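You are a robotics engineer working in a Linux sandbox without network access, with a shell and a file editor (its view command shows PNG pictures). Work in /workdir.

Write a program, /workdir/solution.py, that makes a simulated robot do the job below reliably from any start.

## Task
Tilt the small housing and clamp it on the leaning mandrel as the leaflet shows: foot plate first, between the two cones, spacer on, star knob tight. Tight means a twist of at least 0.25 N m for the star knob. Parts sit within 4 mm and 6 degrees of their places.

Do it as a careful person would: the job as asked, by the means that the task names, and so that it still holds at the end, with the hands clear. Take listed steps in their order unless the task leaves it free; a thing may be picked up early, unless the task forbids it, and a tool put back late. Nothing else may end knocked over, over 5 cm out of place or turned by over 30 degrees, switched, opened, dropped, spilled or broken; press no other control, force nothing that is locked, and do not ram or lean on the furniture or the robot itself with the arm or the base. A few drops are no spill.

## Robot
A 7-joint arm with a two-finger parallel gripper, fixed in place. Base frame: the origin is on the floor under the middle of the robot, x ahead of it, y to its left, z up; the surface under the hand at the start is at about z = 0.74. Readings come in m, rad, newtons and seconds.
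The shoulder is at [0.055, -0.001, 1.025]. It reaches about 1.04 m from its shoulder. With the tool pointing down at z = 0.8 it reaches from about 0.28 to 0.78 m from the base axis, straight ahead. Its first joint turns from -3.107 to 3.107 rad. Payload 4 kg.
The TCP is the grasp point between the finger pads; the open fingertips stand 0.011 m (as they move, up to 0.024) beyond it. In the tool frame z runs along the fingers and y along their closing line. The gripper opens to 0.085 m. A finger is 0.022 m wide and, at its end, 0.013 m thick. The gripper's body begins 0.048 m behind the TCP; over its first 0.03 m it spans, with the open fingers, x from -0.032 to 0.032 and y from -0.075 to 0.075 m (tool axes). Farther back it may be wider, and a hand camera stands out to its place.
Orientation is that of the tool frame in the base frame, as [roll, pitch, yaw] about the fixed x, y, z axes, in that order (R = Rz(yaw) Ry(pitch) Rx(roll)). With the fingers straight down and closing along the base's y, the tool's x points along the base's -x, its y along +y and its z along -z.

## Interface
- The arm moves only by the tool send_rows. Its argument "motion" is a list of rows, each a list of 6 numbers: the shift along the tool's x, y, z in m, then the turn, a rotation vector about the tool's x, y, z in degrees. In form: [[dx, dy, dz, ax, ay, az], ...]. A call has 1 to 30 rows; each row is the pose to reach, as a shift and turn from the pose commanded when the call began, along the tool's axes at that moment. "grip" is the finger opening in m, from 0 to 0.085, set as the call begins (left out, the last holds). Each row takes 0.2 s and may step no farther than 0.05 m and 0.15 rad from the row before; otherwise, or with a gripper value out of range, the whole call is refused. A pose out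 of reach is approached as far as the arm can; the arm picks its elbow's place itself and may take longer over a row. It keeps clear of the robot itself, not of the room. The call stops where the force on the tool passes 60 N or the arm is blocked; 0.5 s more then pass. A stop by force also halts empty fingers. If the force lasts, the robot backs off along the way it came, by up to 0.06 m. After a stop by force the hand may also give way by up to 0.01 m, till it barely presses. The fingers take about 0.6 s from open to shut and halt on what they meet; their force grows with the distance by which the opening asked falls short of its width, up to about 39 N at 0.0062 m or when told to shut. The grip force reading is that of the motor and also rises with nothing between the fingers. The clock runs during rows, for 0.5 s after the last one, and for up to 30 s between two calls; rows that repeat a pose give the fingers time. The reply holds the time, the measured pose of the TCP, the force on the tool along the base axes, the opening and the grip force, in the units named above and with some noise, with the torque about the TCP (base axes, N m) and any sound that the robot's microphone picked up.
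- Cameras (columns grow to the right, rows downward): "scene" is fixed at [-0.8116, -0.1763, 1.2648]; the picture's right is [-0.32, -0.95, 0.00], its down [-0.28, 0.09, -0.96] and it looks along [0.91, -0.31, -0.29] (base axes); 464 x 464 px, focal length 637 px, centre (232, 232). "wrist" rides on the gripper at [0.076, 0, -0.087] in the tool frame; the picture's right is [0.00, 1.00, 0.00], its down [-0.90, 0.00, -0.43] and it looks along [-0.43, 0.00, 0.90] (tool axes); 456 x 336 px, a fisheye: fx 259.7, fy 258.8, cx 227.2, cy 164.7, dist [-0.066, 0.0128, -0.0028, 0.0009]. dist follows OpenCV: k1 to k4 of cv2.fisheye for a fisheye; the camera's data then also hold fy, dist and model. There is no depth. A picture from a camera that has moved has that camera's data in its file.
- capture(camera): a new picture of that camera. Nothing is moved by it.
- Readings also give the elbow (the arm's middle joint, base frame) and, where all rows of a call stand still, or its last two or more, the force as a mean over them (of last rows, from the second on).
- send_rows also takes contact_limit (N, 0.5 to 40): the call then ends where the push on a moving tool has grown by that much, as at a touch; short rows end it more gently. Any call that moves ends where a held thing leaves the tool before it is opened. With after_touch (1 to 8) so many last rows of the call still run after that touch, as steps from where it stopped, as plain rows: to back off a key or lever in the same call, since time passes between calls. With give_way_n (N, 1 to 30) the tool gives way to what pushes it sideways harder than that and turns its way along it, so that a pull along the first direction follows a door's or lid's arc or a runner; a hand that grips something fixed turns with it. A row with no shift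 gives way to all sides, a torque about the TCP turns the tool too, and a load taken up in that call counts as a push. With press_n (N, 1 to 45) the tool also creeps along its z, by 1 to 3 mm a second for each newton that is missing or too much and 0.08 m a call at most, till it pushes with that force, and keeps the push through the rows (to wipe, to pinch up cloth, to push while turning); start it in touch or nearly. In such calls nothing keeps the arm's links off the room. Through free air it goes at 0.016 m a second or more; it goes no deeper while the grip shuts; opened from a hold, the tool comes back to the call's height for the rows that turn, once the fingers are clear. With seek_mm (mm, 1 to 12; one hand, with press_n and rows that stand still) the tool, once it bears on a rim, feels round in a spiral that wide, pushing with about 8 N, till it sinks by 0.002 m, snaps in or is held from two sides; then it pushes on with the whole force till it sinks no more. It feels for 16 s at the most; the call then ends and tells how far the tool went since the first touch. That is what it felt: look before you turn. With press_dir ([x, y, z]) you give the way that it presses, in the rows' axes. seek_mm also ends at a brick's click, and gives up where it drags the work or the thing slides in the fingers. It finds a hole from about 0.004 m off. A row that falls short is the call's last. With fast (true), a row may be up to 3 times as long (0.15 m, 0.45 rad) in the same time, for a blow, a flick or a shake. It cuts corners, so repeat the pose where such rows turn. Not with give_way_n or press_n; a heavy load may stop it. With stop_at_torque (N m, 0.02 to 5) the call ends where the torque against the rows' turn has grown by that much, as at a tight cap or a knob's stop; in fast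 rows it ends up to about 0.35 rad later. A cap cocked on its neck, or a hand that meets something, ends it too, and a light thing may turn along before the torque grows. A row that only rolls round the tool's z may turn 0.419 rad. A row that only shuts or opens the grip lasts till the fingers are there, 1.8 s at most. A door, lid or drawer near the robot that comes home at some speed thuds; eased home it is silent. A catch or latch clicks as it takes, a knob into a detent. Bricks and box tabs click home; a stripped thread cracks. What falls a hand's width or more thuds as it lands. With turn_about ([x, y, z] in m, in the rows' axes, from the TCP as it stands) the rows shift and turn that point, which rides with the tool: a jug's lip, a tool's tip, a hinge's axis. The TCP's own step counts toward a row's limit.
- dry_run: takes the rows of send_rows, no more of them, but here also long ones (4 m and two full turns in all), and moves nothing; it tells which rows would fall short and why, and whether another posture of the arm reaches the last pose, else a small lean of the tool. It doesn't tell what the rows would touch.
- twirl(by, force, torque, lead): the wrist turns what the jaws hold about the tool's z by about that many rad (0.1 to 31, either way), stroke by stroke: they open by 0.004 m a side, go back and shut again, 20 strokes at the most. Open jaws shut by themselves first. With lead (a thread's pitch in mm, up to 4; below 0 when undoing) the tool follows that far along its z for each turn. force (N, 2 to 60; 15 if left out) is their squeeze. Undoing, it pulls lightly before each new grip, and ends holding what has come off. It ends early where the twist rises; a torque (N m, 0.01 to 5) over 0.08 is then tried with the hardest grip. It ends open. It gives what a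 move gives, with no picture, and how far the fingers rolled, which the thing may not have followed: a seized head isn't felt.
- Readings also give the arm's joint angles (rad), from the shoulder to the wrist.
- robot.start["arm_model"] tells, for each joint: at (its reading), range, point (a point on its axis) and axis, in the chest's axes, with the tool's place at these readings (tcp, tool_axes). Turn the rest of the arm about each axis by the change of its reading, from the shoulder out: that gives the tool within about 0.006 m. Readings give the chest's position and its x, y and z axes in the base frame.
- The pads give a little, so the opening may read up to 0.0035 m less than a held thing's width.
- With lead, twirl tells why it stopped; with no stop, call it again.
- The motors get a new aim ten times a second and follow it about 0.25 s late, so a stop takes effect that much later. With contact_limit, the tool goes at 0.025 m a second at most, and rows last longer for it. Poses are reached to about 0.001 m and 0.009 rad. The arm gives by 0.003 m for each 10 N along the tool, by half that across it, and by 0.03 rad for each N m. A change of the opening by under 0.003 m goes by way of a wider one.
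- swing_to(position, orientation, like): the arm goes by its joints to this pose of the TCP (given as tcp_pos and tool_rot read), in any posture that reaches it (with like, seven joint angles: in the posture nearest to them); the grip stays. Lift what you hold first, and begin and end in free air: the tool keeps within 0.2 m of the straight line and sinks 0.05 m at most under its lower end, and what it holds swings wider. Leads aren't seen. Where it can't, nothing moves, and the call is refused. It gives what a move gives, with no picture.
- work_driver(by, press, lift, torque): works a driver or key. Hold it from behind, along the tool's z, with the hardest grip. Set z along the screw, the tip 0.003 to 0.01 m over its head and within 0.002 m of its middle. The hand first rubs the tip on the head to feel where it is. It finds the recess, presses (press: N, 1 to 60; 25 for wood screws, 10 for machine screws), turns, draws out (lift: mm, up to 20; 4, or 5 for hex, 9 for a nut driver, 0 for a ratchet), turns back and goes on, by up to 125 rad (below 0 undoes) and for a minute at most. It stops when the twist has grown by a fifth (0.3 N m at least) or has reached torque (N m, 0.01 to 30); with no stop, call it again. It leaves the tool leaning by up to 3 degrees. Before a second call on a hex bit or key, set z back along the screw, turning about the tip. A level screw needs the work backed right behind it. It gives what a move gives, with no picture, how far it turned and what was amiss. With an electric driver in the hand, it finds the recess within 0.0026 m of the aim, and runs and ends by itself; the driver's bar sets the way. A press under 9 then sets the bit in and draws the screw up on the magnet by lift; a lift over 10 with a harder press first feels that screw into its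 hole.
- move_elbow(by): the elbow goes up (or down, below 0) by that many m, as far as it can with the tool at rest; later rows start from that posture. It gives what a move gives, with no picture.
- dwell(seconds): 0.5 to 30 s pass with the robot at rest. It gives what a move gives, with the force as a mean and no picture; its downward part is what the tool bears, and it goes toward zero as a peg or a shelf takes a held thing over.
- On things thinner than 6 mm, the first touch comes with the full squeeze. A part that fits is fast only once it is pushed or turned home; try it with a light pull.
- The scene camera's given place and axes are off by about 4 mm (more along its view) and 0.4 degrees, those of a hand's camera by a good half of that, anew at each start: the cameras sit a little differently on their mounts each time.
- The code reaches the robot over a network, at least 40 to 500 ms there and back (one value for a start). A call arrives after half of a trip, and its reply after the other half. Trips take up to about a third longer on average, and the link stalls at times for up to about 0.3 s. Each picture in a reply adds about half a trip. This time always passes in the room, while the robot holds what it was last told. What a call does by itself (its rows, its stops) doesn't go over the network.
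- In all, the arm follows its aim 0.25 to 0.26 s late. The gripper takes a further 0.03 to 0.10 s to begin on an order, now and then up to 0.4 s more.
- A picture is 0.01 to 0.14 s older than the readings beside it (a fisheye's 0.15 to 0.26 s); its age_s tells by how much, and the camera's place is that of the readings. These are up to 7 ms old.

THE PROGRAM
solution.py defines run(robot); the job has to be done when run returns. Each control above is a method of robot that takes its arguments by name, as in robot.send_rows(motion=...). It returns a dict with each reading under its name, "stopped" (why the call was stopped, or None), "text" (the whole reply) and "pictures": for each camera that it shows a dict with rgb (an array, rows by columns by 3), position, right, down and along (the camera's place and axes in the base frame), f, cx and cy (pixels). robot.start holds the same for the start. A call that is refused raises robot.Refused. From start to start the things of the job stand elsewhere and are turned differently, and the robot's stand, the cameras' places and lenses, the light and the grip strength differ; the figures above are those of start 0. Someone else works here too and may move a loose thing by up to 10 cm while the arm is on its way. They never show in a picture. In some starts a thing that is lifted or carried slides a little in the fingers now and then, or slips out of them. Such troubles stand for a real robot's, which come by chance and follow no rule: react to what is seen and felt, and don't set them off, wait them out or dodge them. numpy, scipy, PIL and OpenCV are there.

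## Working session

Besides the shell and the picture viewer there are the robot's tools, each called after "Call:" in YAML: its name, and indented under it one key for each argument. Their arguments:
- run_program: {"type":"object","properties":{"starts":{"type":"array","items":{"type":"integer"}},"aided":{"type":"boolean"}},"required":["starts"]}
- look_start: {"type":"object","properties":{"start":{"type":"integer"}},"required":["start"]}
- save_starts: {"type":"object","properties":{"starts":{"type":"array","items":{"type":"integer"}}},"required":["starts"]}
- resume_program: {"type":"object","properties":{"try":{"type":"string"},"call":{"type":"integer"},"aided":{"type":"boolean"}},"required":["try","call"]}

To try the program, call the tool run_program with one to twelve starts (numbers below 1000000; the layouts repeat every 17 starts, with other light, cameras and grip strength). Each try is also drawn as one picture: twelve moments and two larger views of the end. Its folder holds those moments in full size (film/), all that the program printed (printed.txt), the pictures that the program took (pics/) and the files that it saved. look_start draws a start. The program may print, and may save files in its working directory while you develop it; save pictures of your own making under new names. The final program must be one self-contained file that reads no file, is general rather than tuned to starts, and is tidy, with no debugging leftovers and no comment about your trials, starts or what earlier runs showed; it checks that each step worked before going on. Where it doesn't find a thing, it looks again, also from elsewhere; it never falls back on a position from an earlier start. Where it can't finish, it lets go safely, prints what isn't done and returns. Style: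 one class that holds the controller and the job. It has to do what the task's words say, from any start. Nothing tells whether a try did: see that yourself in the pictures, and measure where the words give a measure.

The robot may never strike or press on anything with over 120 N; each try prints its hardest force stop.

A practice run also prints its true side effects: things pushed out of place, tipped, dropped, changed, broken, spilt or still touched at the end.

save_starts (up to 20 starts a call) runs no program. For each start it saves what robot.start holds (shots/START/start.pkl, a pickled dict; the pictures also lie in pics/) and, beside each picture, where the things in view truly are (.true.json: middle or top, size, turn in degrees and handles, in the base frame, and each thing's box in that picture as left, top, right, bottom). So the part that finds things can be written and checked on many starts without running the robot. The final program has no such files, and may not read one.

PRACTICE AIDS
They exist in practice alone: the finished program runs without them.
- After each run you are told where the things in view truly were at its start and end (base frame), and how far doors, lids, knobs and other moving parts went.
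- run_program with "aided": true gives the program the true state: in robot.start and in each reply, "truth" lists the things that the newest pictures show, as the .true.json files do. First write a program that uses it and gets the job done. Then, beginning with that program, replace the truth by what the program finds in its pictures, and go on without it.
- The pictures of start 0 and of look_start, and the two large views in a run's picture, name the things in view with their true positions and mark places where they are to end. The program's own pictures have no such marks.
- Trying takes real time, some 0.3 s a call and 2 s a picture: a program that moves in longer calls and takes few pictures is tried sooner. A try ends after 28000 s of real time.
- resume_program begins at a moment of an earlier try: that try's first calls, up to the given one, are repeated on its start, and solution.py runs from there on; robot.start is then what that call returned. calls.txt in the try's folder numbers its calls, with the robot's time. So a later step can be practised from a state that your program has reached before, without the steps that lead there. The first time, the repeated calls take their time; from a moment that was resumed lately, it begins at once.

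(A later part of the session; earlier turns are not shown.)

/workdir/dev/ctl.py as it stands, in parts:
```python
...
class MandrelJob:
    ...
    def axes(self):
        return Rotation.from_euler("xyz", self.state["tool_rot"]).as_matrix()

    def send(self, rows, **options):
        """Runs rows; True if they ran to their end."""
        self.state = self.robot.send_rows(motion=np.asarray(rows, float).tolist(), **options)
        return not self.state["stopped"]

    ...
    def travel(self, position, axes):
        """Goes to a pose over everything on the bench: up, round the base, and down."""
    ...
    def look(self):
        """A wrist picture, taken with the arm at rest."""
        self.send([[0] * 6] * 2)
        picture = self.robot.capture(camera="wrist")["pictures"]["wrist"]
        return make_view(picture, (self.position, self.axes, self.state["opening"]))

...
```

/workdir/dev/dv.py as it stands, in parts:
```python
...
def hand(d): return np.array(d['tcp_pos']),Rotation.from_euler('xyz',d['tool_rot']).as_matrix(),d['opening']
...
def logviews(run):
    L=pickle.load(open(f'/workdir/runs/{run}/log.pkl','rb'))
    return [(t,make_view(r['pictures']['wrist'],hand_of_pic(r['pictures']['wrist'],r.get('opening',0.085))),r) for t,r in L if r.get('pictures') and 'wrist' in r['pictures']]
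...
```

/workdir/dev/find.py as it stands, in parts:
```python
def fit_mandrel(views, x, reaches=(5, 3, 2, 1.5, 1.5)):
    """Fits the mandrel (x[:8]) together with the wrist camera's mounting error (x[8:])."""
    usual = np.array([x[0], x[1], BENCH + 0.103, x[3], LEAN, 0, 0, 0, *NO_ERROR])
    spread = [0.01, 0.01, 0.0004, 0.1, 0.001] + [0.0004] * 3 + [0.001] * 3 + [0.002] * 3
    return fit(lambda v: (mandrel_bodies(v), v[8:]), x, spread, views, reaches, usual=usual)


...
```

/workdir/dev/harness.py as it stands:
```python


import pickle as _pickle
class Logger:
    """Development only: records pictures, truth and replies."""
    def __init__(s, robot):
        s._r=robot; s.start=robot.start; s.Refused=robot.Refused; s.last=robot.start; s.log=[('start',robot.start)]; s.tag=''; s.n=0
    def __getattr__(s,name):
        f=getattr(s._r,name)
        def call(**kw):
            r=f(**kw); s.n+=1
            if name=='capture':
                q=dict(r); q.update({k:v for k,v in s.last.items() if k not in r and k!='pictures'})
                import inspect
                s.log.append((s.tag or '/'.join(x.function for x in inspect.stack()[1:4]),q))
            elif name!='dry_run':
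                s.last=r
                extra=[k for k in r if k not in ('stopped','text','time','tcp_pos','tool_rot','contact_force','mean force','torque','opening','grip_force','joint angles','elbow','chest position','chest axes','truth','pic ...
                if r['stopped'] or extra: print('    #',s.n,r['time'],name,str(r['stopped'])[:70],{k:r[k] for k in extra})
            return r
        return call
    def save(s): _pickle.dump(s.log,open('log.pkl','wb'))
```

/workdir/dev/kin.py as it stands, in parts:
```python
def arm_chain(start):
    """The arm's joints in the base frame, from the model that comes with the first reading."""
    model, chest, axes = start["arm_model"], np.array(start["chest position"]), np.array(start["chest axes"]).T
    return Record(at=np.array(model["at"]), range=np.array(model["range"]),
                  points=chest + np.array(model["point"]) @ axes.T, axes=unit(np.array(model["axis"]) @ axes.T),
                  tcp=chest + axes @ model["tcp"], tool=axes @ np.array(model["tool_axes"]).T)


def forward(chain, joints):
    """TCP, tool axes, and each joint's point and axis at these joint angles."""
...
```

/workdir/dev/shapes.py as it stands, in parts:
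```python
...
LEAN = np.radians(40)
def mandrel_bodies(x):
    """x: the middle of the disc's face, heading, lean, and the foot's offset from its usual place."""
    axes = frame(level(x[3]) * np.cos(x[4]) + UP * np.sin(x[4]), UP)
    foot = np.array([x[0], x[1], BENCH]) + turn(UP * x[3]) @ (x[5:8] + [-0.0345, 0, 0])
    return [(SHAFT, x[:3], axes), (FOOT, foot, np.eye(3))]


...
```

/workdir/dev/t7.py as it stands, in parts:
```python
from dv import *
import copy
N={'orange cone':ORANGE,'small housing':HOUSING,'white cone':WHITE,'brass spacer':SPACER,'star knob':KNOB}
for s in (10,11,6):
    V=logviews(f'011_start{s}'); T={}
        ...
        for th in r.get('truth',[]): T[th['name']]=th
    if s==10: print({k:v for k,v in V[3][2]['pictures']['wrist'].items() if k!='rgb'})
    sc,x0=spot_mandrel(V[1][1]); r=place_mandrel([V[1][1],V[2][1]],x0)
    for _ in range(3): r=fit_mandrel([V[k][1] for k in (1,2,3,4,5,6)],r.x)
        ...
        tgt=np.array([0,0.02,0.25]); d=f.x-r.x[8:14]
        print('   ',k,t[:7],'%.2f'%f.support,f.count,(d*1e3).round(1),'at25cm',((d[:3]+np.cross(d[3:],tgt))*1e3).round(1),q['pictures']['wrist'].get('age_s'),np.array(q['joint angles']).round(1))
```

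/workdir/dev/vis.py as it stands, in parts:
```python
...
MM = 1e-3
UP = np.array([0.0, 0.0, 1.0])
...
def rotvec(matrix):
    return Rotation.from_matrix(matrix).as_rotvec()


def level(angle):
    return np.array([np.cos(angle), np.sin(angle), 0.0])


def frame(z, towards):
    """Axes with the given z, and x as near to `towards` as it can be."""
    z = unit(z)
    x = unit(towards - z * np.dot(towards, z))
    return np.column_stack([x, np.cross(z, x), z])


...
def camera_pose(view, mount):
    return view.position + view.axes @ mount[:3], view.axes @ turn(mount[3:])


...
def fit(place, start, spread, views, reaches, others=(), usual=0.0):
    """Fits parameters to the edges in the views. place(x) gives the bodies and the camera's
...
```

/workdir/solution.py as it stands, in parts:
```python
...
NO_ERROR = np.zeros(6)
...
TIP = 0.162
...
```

```bash
cd /workdir/dev; cat > t8.py <<'E'
from dv import *
exec(open('kin.py').read())
for s in (10,11):
    V=logviews(f'011_start{s}'); ch=arm_chain(V[0][2])
    for t,v,q in V:
        p,R,_=hand(q); fp,fR,_,_=forward(ch,np.array(q['joint angles']))
        print(t[:6],((v.position-p)@R*1e3).round(1),(rotvec(R.T@v.axes@np.array([[0,1,0],[-0.9027,0,-0.4302],[-0.4302,0,0.9027]]))*1e3).round(1),'fk',((fp-p)*1e3).round(1),(rotvec(fR@R.T)*1e3).round(1),q['chest position'],q['chest axes'][2])
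print(V[3][2]['text'])
E
python3 t8.py; cat ../runs/011_start10/pics/009_wrist.json; cat ../runs/011_start10/calls.txt | head -20 | cut -c1-200
```

```text
start [ 77.4   1.  -85.9] [-0.2 -0.7 -1.4] fk [-0.1  0.3 -1.5] [ 0.1 -1.5 -1.5] [0.0005, 0.0004, 1.0237] [0.0, 0.0, 1.0]
around [ 73.9  -0.5 -87.6] [-2.6 -3.6 -0.1] fk [ 0.1 -0.  -1.2] [-2.8  0.9 -1.5] [0.0005, 0.0004, 1.0237] [0.0, 0.0, 1.0]
around [ 75.8  -1.7 -86.4] [ 0.1 -0.6 -0.2] fk [ 0.8  1.  -1.9] [ 1.9  1.9 -1.7] [0.0005, 0.0004, 1.0237] [0.0, 0.0, 1.0]
mandre [ 75.9  -1.6 -86.9] [-1.5 -1.7  0.1] fk [-0.5 -0.1 -1.2] [-0.3  0.8 -1. ] [0.0005, 0.0004, 1.0237] [0.0, 0.0, 1.0]
mandre [ 75.3   0.4 -87.2] [ 0.9  2.6 -0.7] fk [-0.4  0.  -1.2] [-0.1 -0.1 -0.3] [0.0005, 0.0004, 1.0237] [0.0, 0.0, 1.0]
mandre [ 76.9  -0.4 -87.1] [-0.2  0.6  0.9] fk [ 0.3  0.9 -0.4] [ 1.8  0.  -2.1] [0.0005, 0.0004, 1.0237] [0.0, 0.0, 1.0]
mandre [ 76.6  -0.8 -85.7] [ 1.  -0.2 -0.9] fk [ 2.4 -0.2 -1. ] [-0.8  0.1 -0.5] [0.0005, 0.0004, 1.0237] [0.0, 0.0, 1.0]
small  [ 75.2  -1.9 -86.4] [-0.3 -1.1 -0.2] fk [ 1.6 -0.  -0.9] [-1.2  0.5 -0.7] [0.0005, 0.0004, 1.0237] [0.0, 0.0, 1.0]
orange [ 74.6   1.1 -86.4] [-1.7 -0.9 -1.4] fk [ 0.5  1.6 -1.4] [-0.5  1.5  1.6] [0.0005, 0.0004, 1.0237] [0.0, 0.0, 1.0]
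white  [ 73.9   1.1 -85. ] [-0.4 -2.2 -0.7] fk [-0.6  1.3 -1.5] [ 0.2 -1.5 -0.6] [0.0005, 0.0004, 1.0237] [0.0, 0.0, 1.0]
brass  [ 75.2  -0.8 -86.2] [-1.   0.9  2.1] fk [ 1.  -0.4 -0.1] [-3.  -1.3 -2. ] [0.0005, 0.0004, 1.0237] [0.0, 0.0, 1.0]
star k [ 75.1  -1.8 -86.6] [-0.4 -1.2 -2.4] fk [-0.1  1.4 -1.2] [1.  0.9 0.4] [0.0005, 0.0004, 1.0237] [0.0, 0.0, 1.0]
start [ 75.7  -0.7 -86. ] [ 1.2  0.3 -0.4] fk [ 0.1 -1.1 -1.2] [-0.7  0.3  1.9] [0.0001, -0.0006, 1.0243] [0.0, 0.0, 1.0]
around [ 72.9   2.  -86.8] [ 0.9 -0.7  0.9] fk [-1.4 -1.  -1.8] [1.  1.5 1.8] [0.0001, -0.0006, 1.0243] [0.0, 0.0, 1.0]
around [ 75.7   0.4 -87.7] [-1.5 -0.4 -0.3] fk [ 0.6 -0.7 -0. ] [-1.1  1.8 -0. ] [0.0001, -0.0006, 1.0243] [0.0, 0.0, 1.0]
mandre [ 72.6  -0.9 -88.8] [-1.1 -1.7  0.4] fk [-1.3 -0.1  0.2] [ 0.5  1.5 -0.6] [0.0001, -0.0006, 1.0243] [0.0, 0.0, 1.0]
mandre [ 75.1   0.6 -86.7] [ 0.6  1.8 -1.2] fk [-0.3 -0.3 -0.4] [-0.3 -1.7  1.6] [0.0001, -0.0006, 1.0243] [0.0, 0.0, 1.0]
mandre [ 75.1   0.1 -88.8] [ 1.1 -0.4  0.1] fk [-1.  -2.4 -0.2] [-0.6  1.  -0.2] [0.0001, -0.0006, 1.0243] [0.0, 0.0, 1.0]
mandre [ 76.1  -0.8 -86.5] [ 0.2 -0.7 -0.7] fk [ 1.6  0.1 -1. ] [-0.9  0.8  0.9] [0.0001, -0.0006, 1.0243] [0.0, 0.0, 1.0]
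small  [ 76.4   1.5 -86.9] [-1.4 -0.1 -1.7] fk [-1.  -2.9  0.7] [-0.2 -0.9  0.1] [0.0001, -0.0006, 1.0243] [0.0, 0.0, 1.0]
orange [ 75.1   0.2 -87.2] [-0.3  0.3 -1.4] fk [-0.6 -0.3 -0.1] [-0.2 -1.1  0.2] [0.0001, -0.0006, 1.0243] [0.0, 0.0, 1.0]
white  [ 76.7  -0.8 -85.9] [-1.1 -0.8  0.5] fk [ 0.6 -0.  -1.3] [-0.2 -0.  -0.6] [0.0001, -0.0006, 1.0243] [0.0, 0.0, 1.0]
brass  [ 74.3   1.2 -87.4] [-1.9 -0.1  0.2] fk [-0.1 -0.6  0.1] [-0.7  0.7  0.7] [0.0001, -0.0006, 1.0243] [0.0, 0.0, 1.0]
star k [ 75.8   0.3 -87.3] [ 0.5 -0.9 -1.4] fk [-0.6 -1.4 -0.2] [-0.3  2.6 -0.1] [0.0001, -0.0006, 1.0243] [0.0, 0.0, 1.0]
taken
{"position": [0.4947, -0.1746, 1.2328], "right": [-0.3334, -0.9427, 0.0058], "down": [-0.9415, 0.3327, -0.0536], "along": [0.0487, -0.0234, -0.9985], "f": 259.7, "cx": 227.2, "cy": 164.7, "fy": 258.8, "dist": [-0.066, 0.0128, -0.0028, 0.0009], "model": "fisheye", "age_s": 0.169}1 7.6 s send_rows
2 9.8 s send_rows
3 10.7 s send_rows
4 10.8 s capture
5 15.9 s send_rows
6 16.9 s send_rows
7 16.9 s capture
8 21.2 s send_rows
9 22.2 s send_rows
10 22.2 s capture
11 26.7 s send_rows
12 27.6 s send_rows
13 27.7 s capture
14 33.3 s send_rows
15 34.3 s send_rows
16 34.3 s capture
17 37.9 s send_rows
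18 38.9 s send_rows
19 39.0 s capture
20 40.1 s send_rows
```

```bash
cd /workdir/dev; python3 - <<'E'
s=open('t7.py').read()
s=s.replace("    if s==10: print({k:v for k,v in V[3][2]['pictures']['wrist'].items() if k!='rgb'})\n","""    for t,v,q in V:
        p,R,_=hand(q); v.position=p+R@[0.0755,0,-0.087]; v.axes=R@np.array([[0,1,0],[-0.9027,0,-0.4302],[-0.4302,0,0.9027]]).T
""").replace(",q['pictures']['wrist'].get('age_s'),np.array(q['joint angles']).round(1)","")
open('t7b.py','w').write(s)
E
python3 t7b.py; grep -h "^at\|^held\|dw " ../runs/008_start2/printed.txt | cut -c1-200 | head
```

```text
10 0.7159700989723206 [520.6 150.2 844.9] [240.12  40.01] [-1.4 -0.5 -1.7 -3.1  0.  -0.3 -0.7  0.7  2.4]
   parts [ 0.1  0.   0.   0.   0.1  0.  -0.1 -0.1 -0.   0.  -0.1 -0.  -0.  -0.  -0. ]
    0 start 0.84 948 [ 2.6 -0.2  0.7 -0.8 -3.1 -1.4] at25cm [ 1.8 -0.   0.6]
    1 around 0.77 515 [ 0.9  0.3  0.2 -2.   0.3 -0.2] at25cm [1.  0.8 0.1]
    2 around 0.87 728 [-0.2  0.5  0.1  1.  -0.3 -0.2] at25cm [-0.3  0.2  0.1]
    3 mandrel 0.73 723 [-0.  -0.4 -1.3  0.7  0.   1.5] at25cm [-0.  -0.5 -1.3]
    4 mandrel 0.75 852 [ 0.8 -1.2  0.1 -1.7 -0.6  0.4] at25cm [ 0.6 -0.7  0.1]
    5 mandrel 0.81 475 [-0.  -0.5  0.8 -0.7  0.1 -1.6] at25cm [-0.  -0.3  0.8]
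    6 mandrel 0.74 488 [-1.3 -1.7  0.6  1.7  5.8 -1.1] at25cm [ 0.1 -2.1  0.6]
    7 small h 0.65 381 [ 0.7  0.1 -1.2  2.2 -0.  -1.3] at25cm [ 0.7 -0.4 -1.2]
    8 orange  0.74 281 [ 0.3  0.1  0.4 -0.3  0.9 -3.7] at25cm [0.6 0.1 0.4]
    9 white c 0.76 464 [ 1.4  0.8  0.6  4.  -0.7 -0.8] at25cm [ 1.2 -0.2  0.6]
    10 brass s 0.83 376 [ 0.5  0.5 -0.4  3.1 -3.6  1.7] at25cm [-0.5 -0.2 -0.4]
    11 star kn 0.83 126 [-0.4 -0.  -0.2  0.7  0.8 -0.3] at25cm [-0.2 -0.2 -0.2]
11 0.6765862107276917 [670.8 100.9 844.1] [239.83  40.23] [ 0.   1.  -1.5 -0.7  2.5  2.9  2.7  2.5 -2.8]
   parts [ 0.  -0.1 -0.   0.   0.1  0.1  0.1  0.1 -0.  -0.   0.  -0.  -0.  -0.   0. ]
    0 start 0.86 816 [-0.4  0.1 -0.4  0.7 -1.2 -1.6] at25cm [-0.7 -0.1 -0.4]
    1 around 0.76 909 [ 0.6  0.1  0.2 -1.3 -1.3 -1.1] at25cm [0.3 0.4 0.1]
    2 around 0.77 940 [-0.3  0.6 -0.3  2.6  0.9 -0.4] at25cm [-0.  -0.1 -0.2]
    3 mandrel 0.68 706 [-1.7 -1.9 -1.1 -4.9  3.4  3.2] at25cm [-1.  -0.7 -1.2]
    4 mandrel 0.75 937 [ 0.4  0.2  0.2  1.5 -0.8 -2.5] at25cm [ 0.3 -0.2  0.2]
    5 mandrel 0.69 448 [-0.3 -0.4 -1.5 -4.   1.6 -2.1] at25cm [ 0.1  0.6 -1.6]
    6 mandrel 0.62 563 [-1.6 -2.8  0.4 -1.1  3.8 -1.7] at25cm [-0.6 -2.5  0.4]
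    7 small h 0.74 347 [ 1.6 -1.  -1.4  1.8  2.  -0.5] at25cm [ 2.1 -1.5 -1.3]
    8 orange  0.84 458 [-0.7  0.5 -1.1  1.8  2.8  0.9] at25cm [-0.   0.1 -1.1]
    9 white c 0.75 412 [-0.5 -1.4 -0.6  0.1 -2.8 -0.4] at25cm [-1.2 -1.4 -0.6]
    10 brass s 0.83 696 [-0.   1.   0.4  0.9  0.2  3.1] at25cm [-0.1  0.8  0.5]
    11 star kn 0.84 697 [-0.1  1.3 -0.1  1.2  0.2  1.3] at25cm [-0.1  1.  -0.1]
6 0.5947179794311523 [402.4 546.1 843.7] [284.84  40.02] [ 0.4  1.6  0.2  0.9 -2.7 -3.6 -6.6  6.3  3. ]
   parts [ 0.   0.   0.   0.  -0.1 -0.   0.   0.  -0.  -0.   0.   0.  -0.  -0.  -0. ]
    0 start 0.73 812 [-0.3 -0.1  1.1  3.6  0.4 -1.2] at25cm [-0.1 -1.   1.1]
    1 around 0.69 867 [-0.4  0.1  0.6  1.   1.8  1.7] at25cm [ 0.  -0.2  0.7]
    2 around 0.74 731 [ 0.4  0.4 -0.8  0.5 -0.8 -0.2] at25cm [ 0.3  0.3 -0.8]
    3 mandrel 0.69 942 [-0.7  1.4 -0.8  4.4  3.5  0.3] at25cm [ 0.1  0.3 -0.7]
    4 mandrel 0.67 969 [-0.1  1.6  1.6  1.2  0.2  0.3] at25cm [-0.1  1.3  1.7]
    5 mandrel 0.59 478 [-0.4  1.3  1.1 -1.9 -0.2 -4.3] at25cm [-0.4  1.8  1.1]
    6 mandrel 0.60 628 [-0.3  0.   0.3  3.8  1.9 -3.4] at25cm [ 0.2 -0.9  0.3]
    7 small h 0.76 317 [-1.5  0.7  0.5  1.   0.9 -3. ] at25cm [-1.2  0.4  0.5]
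    8 orange  0.73 311 [ 1.5  0.1 -0.1 -1.  -2.1  2.2] at25cm [ 0.9  0.4 -0.1]
    9 white c 0.72 348 [-0.3  0.4 -0.   2.9  1.6  0.3] at25cm [ 0.1 -0.3  0.1]
    10 brass s 0.78 269 [-0.4  1.9  0.4  1.7  1.2  1.6] at25cm [-0.1  1.5  0.5]
    11 star kn 0.77 213 [-0.3 -0.2  0.5  0.9 -0.  -2.1] at25cm [-0.2 -0.5  0.5]
at 80.1 [ 0.4 -0.6 -0.5] [-1.4  2.7 -1.9] [-0.2, -0.5, -0.5] [-0.03, 0.0, 0.01] 0.0804 0.1
held 82.8 [ 0.  -0.8 -0.5] [-1.4  2.7 -1.9] [-0.4, 0.1, 0.1] [-0.01, 0.01, -0.03] 0.0504 22.3
  dw t 109.3 pos [ -1.1   1.8 126.3] rot [-0.6  0.1 90.2] F [-1.2  0.   0.9] T [ 0.   -0.08 -0.01] 0.0504 22.4 None
at 126.1 [-0.8  1.  -1.2] [ 9.3  3.  -2.3] [-0.3, -1.1, -0.9] [0.0, -0.02, -0.02] 0.0804 0.0
held 128.8 [-0.9  1.  -1.1] [ 9.3  3.  -2.3] [0.1, -0.1, 0.1] [-0.01, -0.01, 0.01] 0.0561 22.0
  dw t 156.8 pos [  0.2  -0.2 139.6] rot [-0.5  0.3 -0.2] F [-0.8 -0.   0.6] T [ 0.   -0.01  0.  ] 0.0561 22.1 None
at 177.2 [1.8 1.  0.7] [-5.7  1.8 -2.2] [0.8, 0.0, -0.2] [0.03, 0.0, 0.02] 0.05 0.0
held 179.7 [1.6 0.6 0.5] [ 1.9  3.6 -1.2] [0.1, -0.2, 0.5] [0.01, 0.01, -0.01] 0.0301 22.6
  dw t 204.5 pos [  0.7  -1.2 160.3] rot [ 0.  -0.  -0.2] F [-0.5 -0.2  0.4] T [-0.01 -0.01 -0.01] 0.0301 22.5 None
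```

```bash
cd /workdir/dev; cat > e1.py <<'E'


def run(robot):
    np.set_printoptions(suppress=True,linewidth=150,precision=3)
    log=Logger(robot); j=MandrelJob(log)
    try:
        root=np.array([0.3322,0.4749,0.8431]); a=level(np.radians(-75))*np.cos(LEAN)+UP*np.sin(LEAN); R=frame(-a,UP)
        j.travel(root+a*0.215,R)
        log.tag='rest'
        j.look()
        for k in range(3): log.capture(camera='wrist')
        log.tag='still'
        for k in range(3): j.look()
        log.tag='step'
        for d in ([1,0,0],[1,0,0],[0,1,0],[0,1,0],[-2,-2,0],[0,0,5],[0,0,5],[0,0,-10],[.5,0,0],[.5,0,0],[0,.5,0],[0,.5,0],[0,0,-30],[0,0,30]):
            j.send([[*np.array(d)*MM,0,0,0]]); j.look()
    finally:
        log.save()
E
cat vis.py see.py shapes.py find.py kin.py ctl.py harness.py e1.py > ../solution.py
```

```text
(no output)
```

Call:
run_program:
  starts: [2]

```text
start 2: the program ran to its end; ended at 36 s after 54 calls; force stops 0; side effects: none; picture: runs/012_start2/film.png
truly, at the start (base frame, m): orange cone middle [0.301, 0.25, 0.776], turned -37.0 degrees; small housing middle [0.181, 0.615, 0.795], turned 125.0 degrees; white cone middle [0.367, 0.201, 0.766], turned -37.0 degrees; brass spacer middle [0.438, 0.149, 0.757], turned -37.0 degrees; star knob middle [0.551, 0.202, 0.754], turned -133.0 degrees; peg board middle [0.369, 0.199, 0.757], turned -37.0 degrees
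truly, at the end (base frame, m): orange cone middle [0.301, 0.25, 0.776], turned -37.0 degrees; small housing middle [0.181, 0.615, 0.795], turned 125.0 degrees; white cone middle [0.367, 0.201, 0.766], turned -37.0 degrees; brass spacer middle [0.438, 0.149, 0.757], turned -37.0 degrees; star knob middle [0.551, 0.202, 0.754], turned -133.0 degrees; peg board middle [0.369, 0.199, 0.757], turned -37.0 degrees
```

```bash
cd /workdir/dev; cat > t9.py <<'E'
from dv import *
exec(open('kin.py').read())
V=logviews('012_start2'); ch=arm_chain(V[0][2]); V=V[1:]
x=np.array([0.3322,0.4749,0.8431,np.radians(-75),LEAN,0,0,0,*NO_ERROR]); r=fit_mandrel([V[0][1]],x); r=fit_mandrel([V[0][1]],r.x); B=mandrel_bodies(r.x); tip=B[0][1]+B[0][2][:,2]*TIP
M=np.array([[0,1,0],[-0.9027,0,-0.4302],[-0.4302,0,0.9027]]).T; ref=None
for t,v,q in V:
    f=fit(lambda m:(B,m),r.x[8:],[.003]*3+[.005]*3,[v],(5,4,3,2,1.5,1.5),usual=r.x[8:])
    cp,ca=camera_pose(v,f.x); vis=M@((tip-cp)@ca)+[0.076,0,-0.087]
    pic=M@((tip-v.position)@v.axes)+[0.076,0,-0.087]
    p,R,_=hand(q); tcp=(tip-p)@R
    fp,fR,_,_=forward(ch,np.array(q['joint angles'])); fk=(tip-fp)@fR
    if ref is None: ref=vis
    print(t,'vis',((vis-ref)*1e3).round(1),'| pic-vis',((pic-vis)*1e3).round(1),'tcp-vis',((tcp-vis)*1e3).round(1),'fk-vis',((fk-vis)*1e3).round(1),q['joint angles'])
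E
python3 t9.py
```

```text
rest vis [0. 0. 0.] | pic-vis [-1.1  0.   2. ] tcp-vis [-0.7  1.3  2.6] fk-vis [-1.7  1.9  3. ] [0.379, 0.422, 0.204, 1.97, -1.075, 1.178, 2.313]
rest vis [0. 0. 0.] | pic-vis [-1.1 -0.   2. ] tcp-vis [-0.7  1.3  2.6] fk-vis [-1.7  1.9  3. ] [0.379, 0.422, 0.204, 1.97, -1.075, 1.178, 2.313]
rest vis [0. 0. 0.] | pic-vis [-1.2 -0.   2.1] tcp-vis [-0.7  1.3  2.6] fk-vis [-1.7  1.9  3. ] [0.379, 0.422, 0.204, 1.97, -1.075, 1.178, 2.313]
rest vis [-0.  -0.   0.1] | pic-vis [-1.1 -0.   2. ] tcp-vis [-0.7  1.3  2.5] fk-vis [-1.6  1.9  2.9] [0.379, 0.422, 0.204, 1.97, -1.075, 1.178, 2.313]
still vis [-0. -0.  0.] | pic-vis [-1.1 -0.   2.1] tcp-vis [-0.7  1.3  2.6] fk-vis [-2.   1.9  3.3] [0.379, 0.421, 0.204, 1.97, -1.075, 1.178, 2.313]
still vis [-0.1 -0.   0.1] | pic-vis [-1.1  0.1  1.9] tcp-vis [-0.7  1.3  2.5] fk-vis [-1.9  1.9  3.1] [0.379, 0.421, 0.204, 1.97, -1.075, 1.178, 2.313]
still vis [-0.   0.   0.1] | pic-vis [-1.1  0.1  2. ] tcp-vis [-0.8  1.3  2.5] fk-vis [-2.   1.9  3.2] [0.379, 0.421, 0.204, 1.97, -1.075, 1.178, 2.313]
step vis [-1.7 -0.   0.7] | pic-vis [-1.8  0.2  1.6] tcp-vis [-1.3  1.   1.8] fk-vis [-2.   2.1  2.5] [0.38, 0.419, 0.202, 1.969, -1.075, 1.178, 2.307]
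step vis [-1.5 -0.1  0.3] | pic-vis [-2.   0.2  2. ] tcp-vis [-1.5  1.   2.2] fk-vis [-2.2  2.1  2.9] [0.38, 0.419, 0.202, 1.969, -1.075, 1.178, 2.307]
step vis [-2.5 -1.1  0.6] | pic-vis [-2.2  0.4  2.1] tcp-vis [-0.7  2.1  0.2] fk-vis [-1.9  2.4  1.8] [0.382, 0.421, 0.201, 1.965, -1.075, 1.178, 2.304]
step vis [-2.3 -2.1 -0.1] | pic-vis [-1.1  0.9  1.9] tcp-vis [-1.5  1.1  1.7] fk-vis [-2.2  2.1  2.7] [0.382, 0.422, 0.201, 1.962, -1.075, 1.178, 2.302]
step vis [-0.2 -0.   0.3] | pic-vis [-0.8 -0.3  1.3] tcp-vis [-0.7  0.1  2.4] fk-vis [-2.1  1.4  3.2] [0.377, 0.421, 0.202, 1.969, -1.075, 1.178, 2.311]
step vis [ 0.3 -0.1 -4.8] | pic-vis [-1.1 -0.4  0.9] tcp-vis [-2.2  1.2  1.5] fk-vis [-1.7  1.7  3.2] [0.382, 0.428, 0.197, 1.974, -1.084, 1.166, 2.316]
step vis [ 0.7 -0.7 -9.7] | pic-vis [-1.2  0.4  0.7] tcp-vis [-0.6  1.9  1.5] fk-vis [-1.8  1.8  3.2] [0.387, 0.435, 0.192, 1.977, -1.093, 1.155, 2.323]
step vis [ 0.7 -0.8  0.5] | pic-vis [-0.5  0.8  1.5] tcp-vis [-1.4  2.3  1.4] fk-vis [-1.7  1.9  2.4] [0.374, 0.424, 0.199, 1.969, -1.075, 1.176, 2.313]
step vis [ 0.  -0.9 -0.4] | pic-vis [-1.   1.8  2.4] tcp-vis [-1.6  1.9  2. ] fk-vis [-1.7  2.4  2.6] [0.375, 0.424, 0.197, 1.969, -1.075, 1.175, 2.311]
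step vis [-0.8 -0.8  0.4] | pic-vis [-1.2  0.7  1.7] tcp-vis [-1.8  1.5  2.4] fk-vis [-1.6  2.1  2.6] [0.375, 0.422, 0.197, 1.967, -1.073, 1.176, 2.309]
step vis [-1.3 -0.8 -0.5] | pic-vis [-1.5  0.9  1.2] tcp-vis [-1.8  1.7  2.5] fk-vis [-1.8  1.9  2.9] [0.377, 0.422, 0.197, 1.967, -1.075, 1.175, 2.307]
step vis [-1.4 -0.9 -0.5] | pic-vis [-1.4  0.9  1.1] tcp-vis [-1.8  1.7  2.5] fk-vis [-1.8  1.9  2.9] [0.377, 0.422, 0.197, 1.967, -1.075, 1.175, 2.307]
step vis [-0.7 -1.7 31.1] | pic-vis [-0.6  0.4  1.2] tcp-vis [-1.2  1.7  1.5] fk-vis [-1.4  1.8  2.5] [0.332, 0.391, 0.218, 1.934, -1.019, 1.246, 2.278]
step vis [ 0.4 -0.3  1. ] | pic-vis [-1.9  1.6  2.2] tcp-vis [-1.4  1.3  2.6] fk-vis [-1.9  1.5  2.6] [0.365, 0.422, 0.188, 1.969, -1.072, 1.173, 2.309]
```

```bash
cd /workdir/dev; python3 - <<'E'
s=open('t7b.py').read()
s=s.replace("import copy","exec(open('kin.py').read())")
s=s.replace("    for t,v,q in V:\n        p,R,_=hand(q);","""    ch=arm_chain(V[0][2]); D=np.array([[*(hand(q)[0]-forward(ch,np.array(q['joint angles']))[0]),*rotvec(hand(q)[1].T@forward(ch,np.array(q['joint angles']))[1])] for t,v,q in V]); print('tcp-fk',D.mean(0)*1e3,D.std(0)*1e3)
    for t,v,q in V:
        p,R,_,_=forward(ch,np.array(q['joint angles'])); p=p+D.mean(0)[:3];""").replace("for s in (10,11,6)","for s in (10,11,6,0)")
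open('t7c.py','w').write(s)
E
python3 t7c.py | cut -c1-130
```

```text
tcp-fk [-0.431 -0.474  1.129 -0.271 -0.251  0.712] [0.864 0.689 0.462 1.106 1.483 1.059]
10 0.7340977787971497 [521.2 150.6 844.1] [240.05  40.36] [ 0.1  0.6  0.7 -2.5 -0.7 -0.4 -1.3 -0.2  0.4]
   parts [ 0.1  0.1  0.   0.  -0.   0.  -0.1 -0.1 -0.   0.  -0.  -0.  -0.   0.  -0. ]
    0 start 0.85 949 [ 1.1  0.4  0.7 -0.3  0.3  0.6] at25cm [1.2 0.5 0.7]
    1 around 0.78 514 [-0.  -0.3  0.9 -1.7 -0.2  0.1] at25cm [-0.1  0.1  0.9]
    2 around 0.87 733 [-0.5  0.7 -0.4  1.9  1.9 -0.1] at25cm [-0.   0.2 -0.4]
    3 mandrel 0.74 725 [-0.1 -0.  -0.9  1.9  1.8  2.5] at25cm [ 0.3 -0.5 -0.9]
    4 mandrel 0.79 851 [ 0.5 -0.2 -0.1  0.7 -1.8  1.7] at25cm [-0.  -0.4 -0.1]
    5 mandrel 0.83 476 [-0.2 -0.8  1.8 -4.4  0.6 -2.5] at25cm [-0.   0.3  1.7]
    6 mandrel 0.73 487 [-2.3 -0.1  2.  -0.3  7.5  1. ] at25cm [-0.4 -0.1  2. ]
    7 small h 0.69 379 [ 0.2 -1.   1.3 -2.4 -2.3  1. ] at25cm [-0.4 -0.4  1.3]
    8 orange  0.74 282 [ 0.2 -0.  -0.2  0.2 -0.  -1.3] at25cm [ 0.2 -0.1 -0.2]
    9 white c 0.76 465 [-0.2  0.7  0.1  3.4  0.7  0.9] at25cm [-0.  -0.2  0.2]
    10 brass s 0.83 376 [ 0.1  1.6  1.1  1.5 -1.9  1.8] at25cm [-0.4  1.2  1.1]
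    11 star kn 0.82 126 [ 0.2  0.  -0.5  0.2 -0.2  0.4] at25cm [ 0.2 -0.  -0.5]
tcp-fk [ 0.284  0.897  0.441  0.092 -0.281 -0.397] [0.861 0.898 0.711 1.111 1.035 0.804]
11 0.7452523708343506 [670.3 100.8 843.5] [240.09  40.18] [-0.7  1.1 -0.9 -0.4  1.5  1.7  0.8  2.6 -3.8]
   parts [-0.  -0.2 -0.  -0.   0.1  0.   0.1  0.  -0.1 -0.  -0.   0.  -0.  -0.  -0. ]
    0 start 0.86 815 [-1.5 -0.4  0.4  0.  -0.1 -1.3] at25cm [-1.5 -0.4  0.4]
    1 around 0.77 909 [ 0.5  0.1  0.5  0.3  0.3 -0.2] at25cm [0.6 0.  0.5]
    2 around 0.81 942 [-0.1  0.2 -0.1  0.8 -0.2  0.2] at25cm [-0.2 -0.  -0. ]
    3 mandrel 0.68 707 [-1.  -0.2 -0.3 -1.2  4.6  2.3] at25cm [ 0.1  0.  -0.3]
    4 mandrel 0.74 938 [ 0.8  0.1  0.8 -0.1 -1.4 -0.1] at25cm [0.4 0.1 0.8]
    5 mandrel 0.71 448 [-0.3  0.   0.2  0.7 -0.7  0.3] at25cm [-0.5 -0.1  0.2]
    6 mandrel 0.65 560 [ 0.  -0.5  0.8 -0.3  0.8  0.2] at25cm [ 0.2 -0.4  0.8]
    7 small h 0.76 347 [-0.5 -0.5  2.1 -0.3  2.9 -1.4] at25cm [ 0.2 -0.4  2.1]
    8 orange  0.85 457 [-0.4  0.2 -0.3 -0.5  1.5  0.2] at25cm [ 0.   0.3 -0.3]
    9 white c 0.75 412 [ 0.3 -0.1 -0.  -0.4 -2.   0. ] at25cm [-0.2  0.  -0. ]
    10 brass s 0.82 695 [ 0.2  1.5  1.4  2.2 -0.7  3.7] at25cm [-0.1  0.9  1.4]
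    11 star kn 0.82 697 [-0.6  1.3  0.6  2.6 -1.5  0.7] at25cm [-1.   0.7  0.7]
tcp-fk [-0.033 -0.833  0.187 -0.106  0.609  0.214] [0.848 0.618 0.502 1.181 1.135 1.45 ]
6 0.6717545986175537 [402.4 545.3 844. ] [284.98  40.26] [-0.6  1.9 -0.1  1.1 -2.  -3.2 -4.6  6.2  1.3]
   parts [-0.1  0.   0.  -0.  -0.1  0.1  0.1  0.1 -0.1  0.1  0.   0.   0.  -0.  -0. ]
    0 start 0.72 812 [-0.1 -0.5 -0.1  1.9  1.  -1.1] at25cm [ 0.2 -0.9 -0.1]
    1 around 0.69 868 [0.4 0.1 0.7 2.  0.5 3. ] at25cm [ 0.5 -0.4  0.7]
    2 around 0.74 730 [ 0.4  0.5 -1.  -1.4  0.6  2.1] at25cm [ 0.6  0.9 -1. ]
    3 mandrel 0.68 938 [-1.2  0.8 -1.9  2.3  1.7  0.9] at25cm [-0.8  0.3 -1.8]
    4 mandrel 0.66 968 [ 0.6  0.3  1.1  1.9 -0.9 -1.1] at25cm [ 0.4 -0.1  1.2]
    5 mandrel 0.60 479 [-0.2 -0.2  0.5 -1.4  1.8 -3.2] at25cm [0.3 0.1 0.4]
    6 mandrel 0.61 630 [-0.5  0.6  0.7  0.9  2.2 -1.5] at25cm [0.1 0.4 0.7]
    7 small h 0.78 317 [-0.6 -0.1  0.4  1.1  1.6 -0.2] at25cm [-0.2 -0.4  0.4]
    8 orange  0.74 309 [ 0.6 -0.3  0.3  0.2 -1.8  1. ] at25cm [ 0.2 -0.4  0.3]
    9 white c 0.74 346 [-0.2  0.5  0.5  2.9  1.8  0.5] at25cm [ 0.2 -0.3  0.6]
    10 brass s 0.77 270 [-0.2  0.7 -0.8  2.3  1.2  2.3] at25cm [ 0.1  0.1 -0.8]
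    11 star kn 0.76 214 [-0.2  0.2  0.2 -0.2  0.3 -0.6] at25cm [-0.1  0.3  0.2]
tcp-fk [ 0.307 -0.633  0.02   0.503  0.468 -0.137] [0.611 0.833 0.733 1.034 1.185 1.408]
0 0.7630943655967712 [ 400.5 -621.3  843.4] [149.98  40.17] [ 0.2  0.7  0.5 -0.3  2.6 -0.9 -5.4  0.5  2.8]
   parts [-0.1  0.  -0.   0.1 -0.1  0.  -0.   0.   0.  -0.  -0.  -0.  -0.  -0.  -0. ]
    0 start 0.86 748 [ 0.3 -0.6 -0.5  2.2 -0.6  1.5] at25cm [ 0.1 -1.1 -0.5]
    1 around 0.80 626 [ 1.1  0.1  0.4  0.1 -0.8 -0.9] at25cm [0.9 0.1 0.4]
    2 around 0.82 886 [ 0.7  0.2  0.1  0.7 -2.3  0.4] at25cm [0.1 0.  0.1]
    3 mandrel 0.79 891 [ 1.4  0.5 -0.   0.4 -1.2  2.1] at25cm [1.  0.4 0. ]
    4 mandrel 0.79 890 [ 0.6  0.6  0.4  0.9 -1.3 -0.5] at25cm [0.3 0.3 0.4]
    5 mandrel 0.77 481 [-0.2  0.1 -0.2  0.  -0.3  0.8] at25cm [-0.3  0.1 -0.2]
    6 mandrel 0.74 450 [-0.1 -0.1  0.3  0.8  0.4  1.7] at25cm [-0.  -0.3  0.3]
    7 small h 0.83 758 [-0.   0.2 -0.3  0.7 -0.7 -0.6] at25cm [-0.2 -0.  -0.3]
    8 orange  0.83 601 [ 0.8  0.6  0.6  1.3 -1.9  0.8] at25cm [0.3 0.3 0.6]
    9 white c 0.86 368 [-0.1 -0.3 -0.1  0.7  1.5  1.2] at25cm [ 0.3 -0.5 -0.1]
    10 brass s 0.80 371 [-1.2  0.1 -0.5 -0.2  2.1  1.4] at25cm [-0.7  0.1 -0.5]
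    11 star kn 0.79 942 [ 0.7  0.7  0.8  1.5 -0.9  0.9] at25cm [0.4 0.3 0.8]
```

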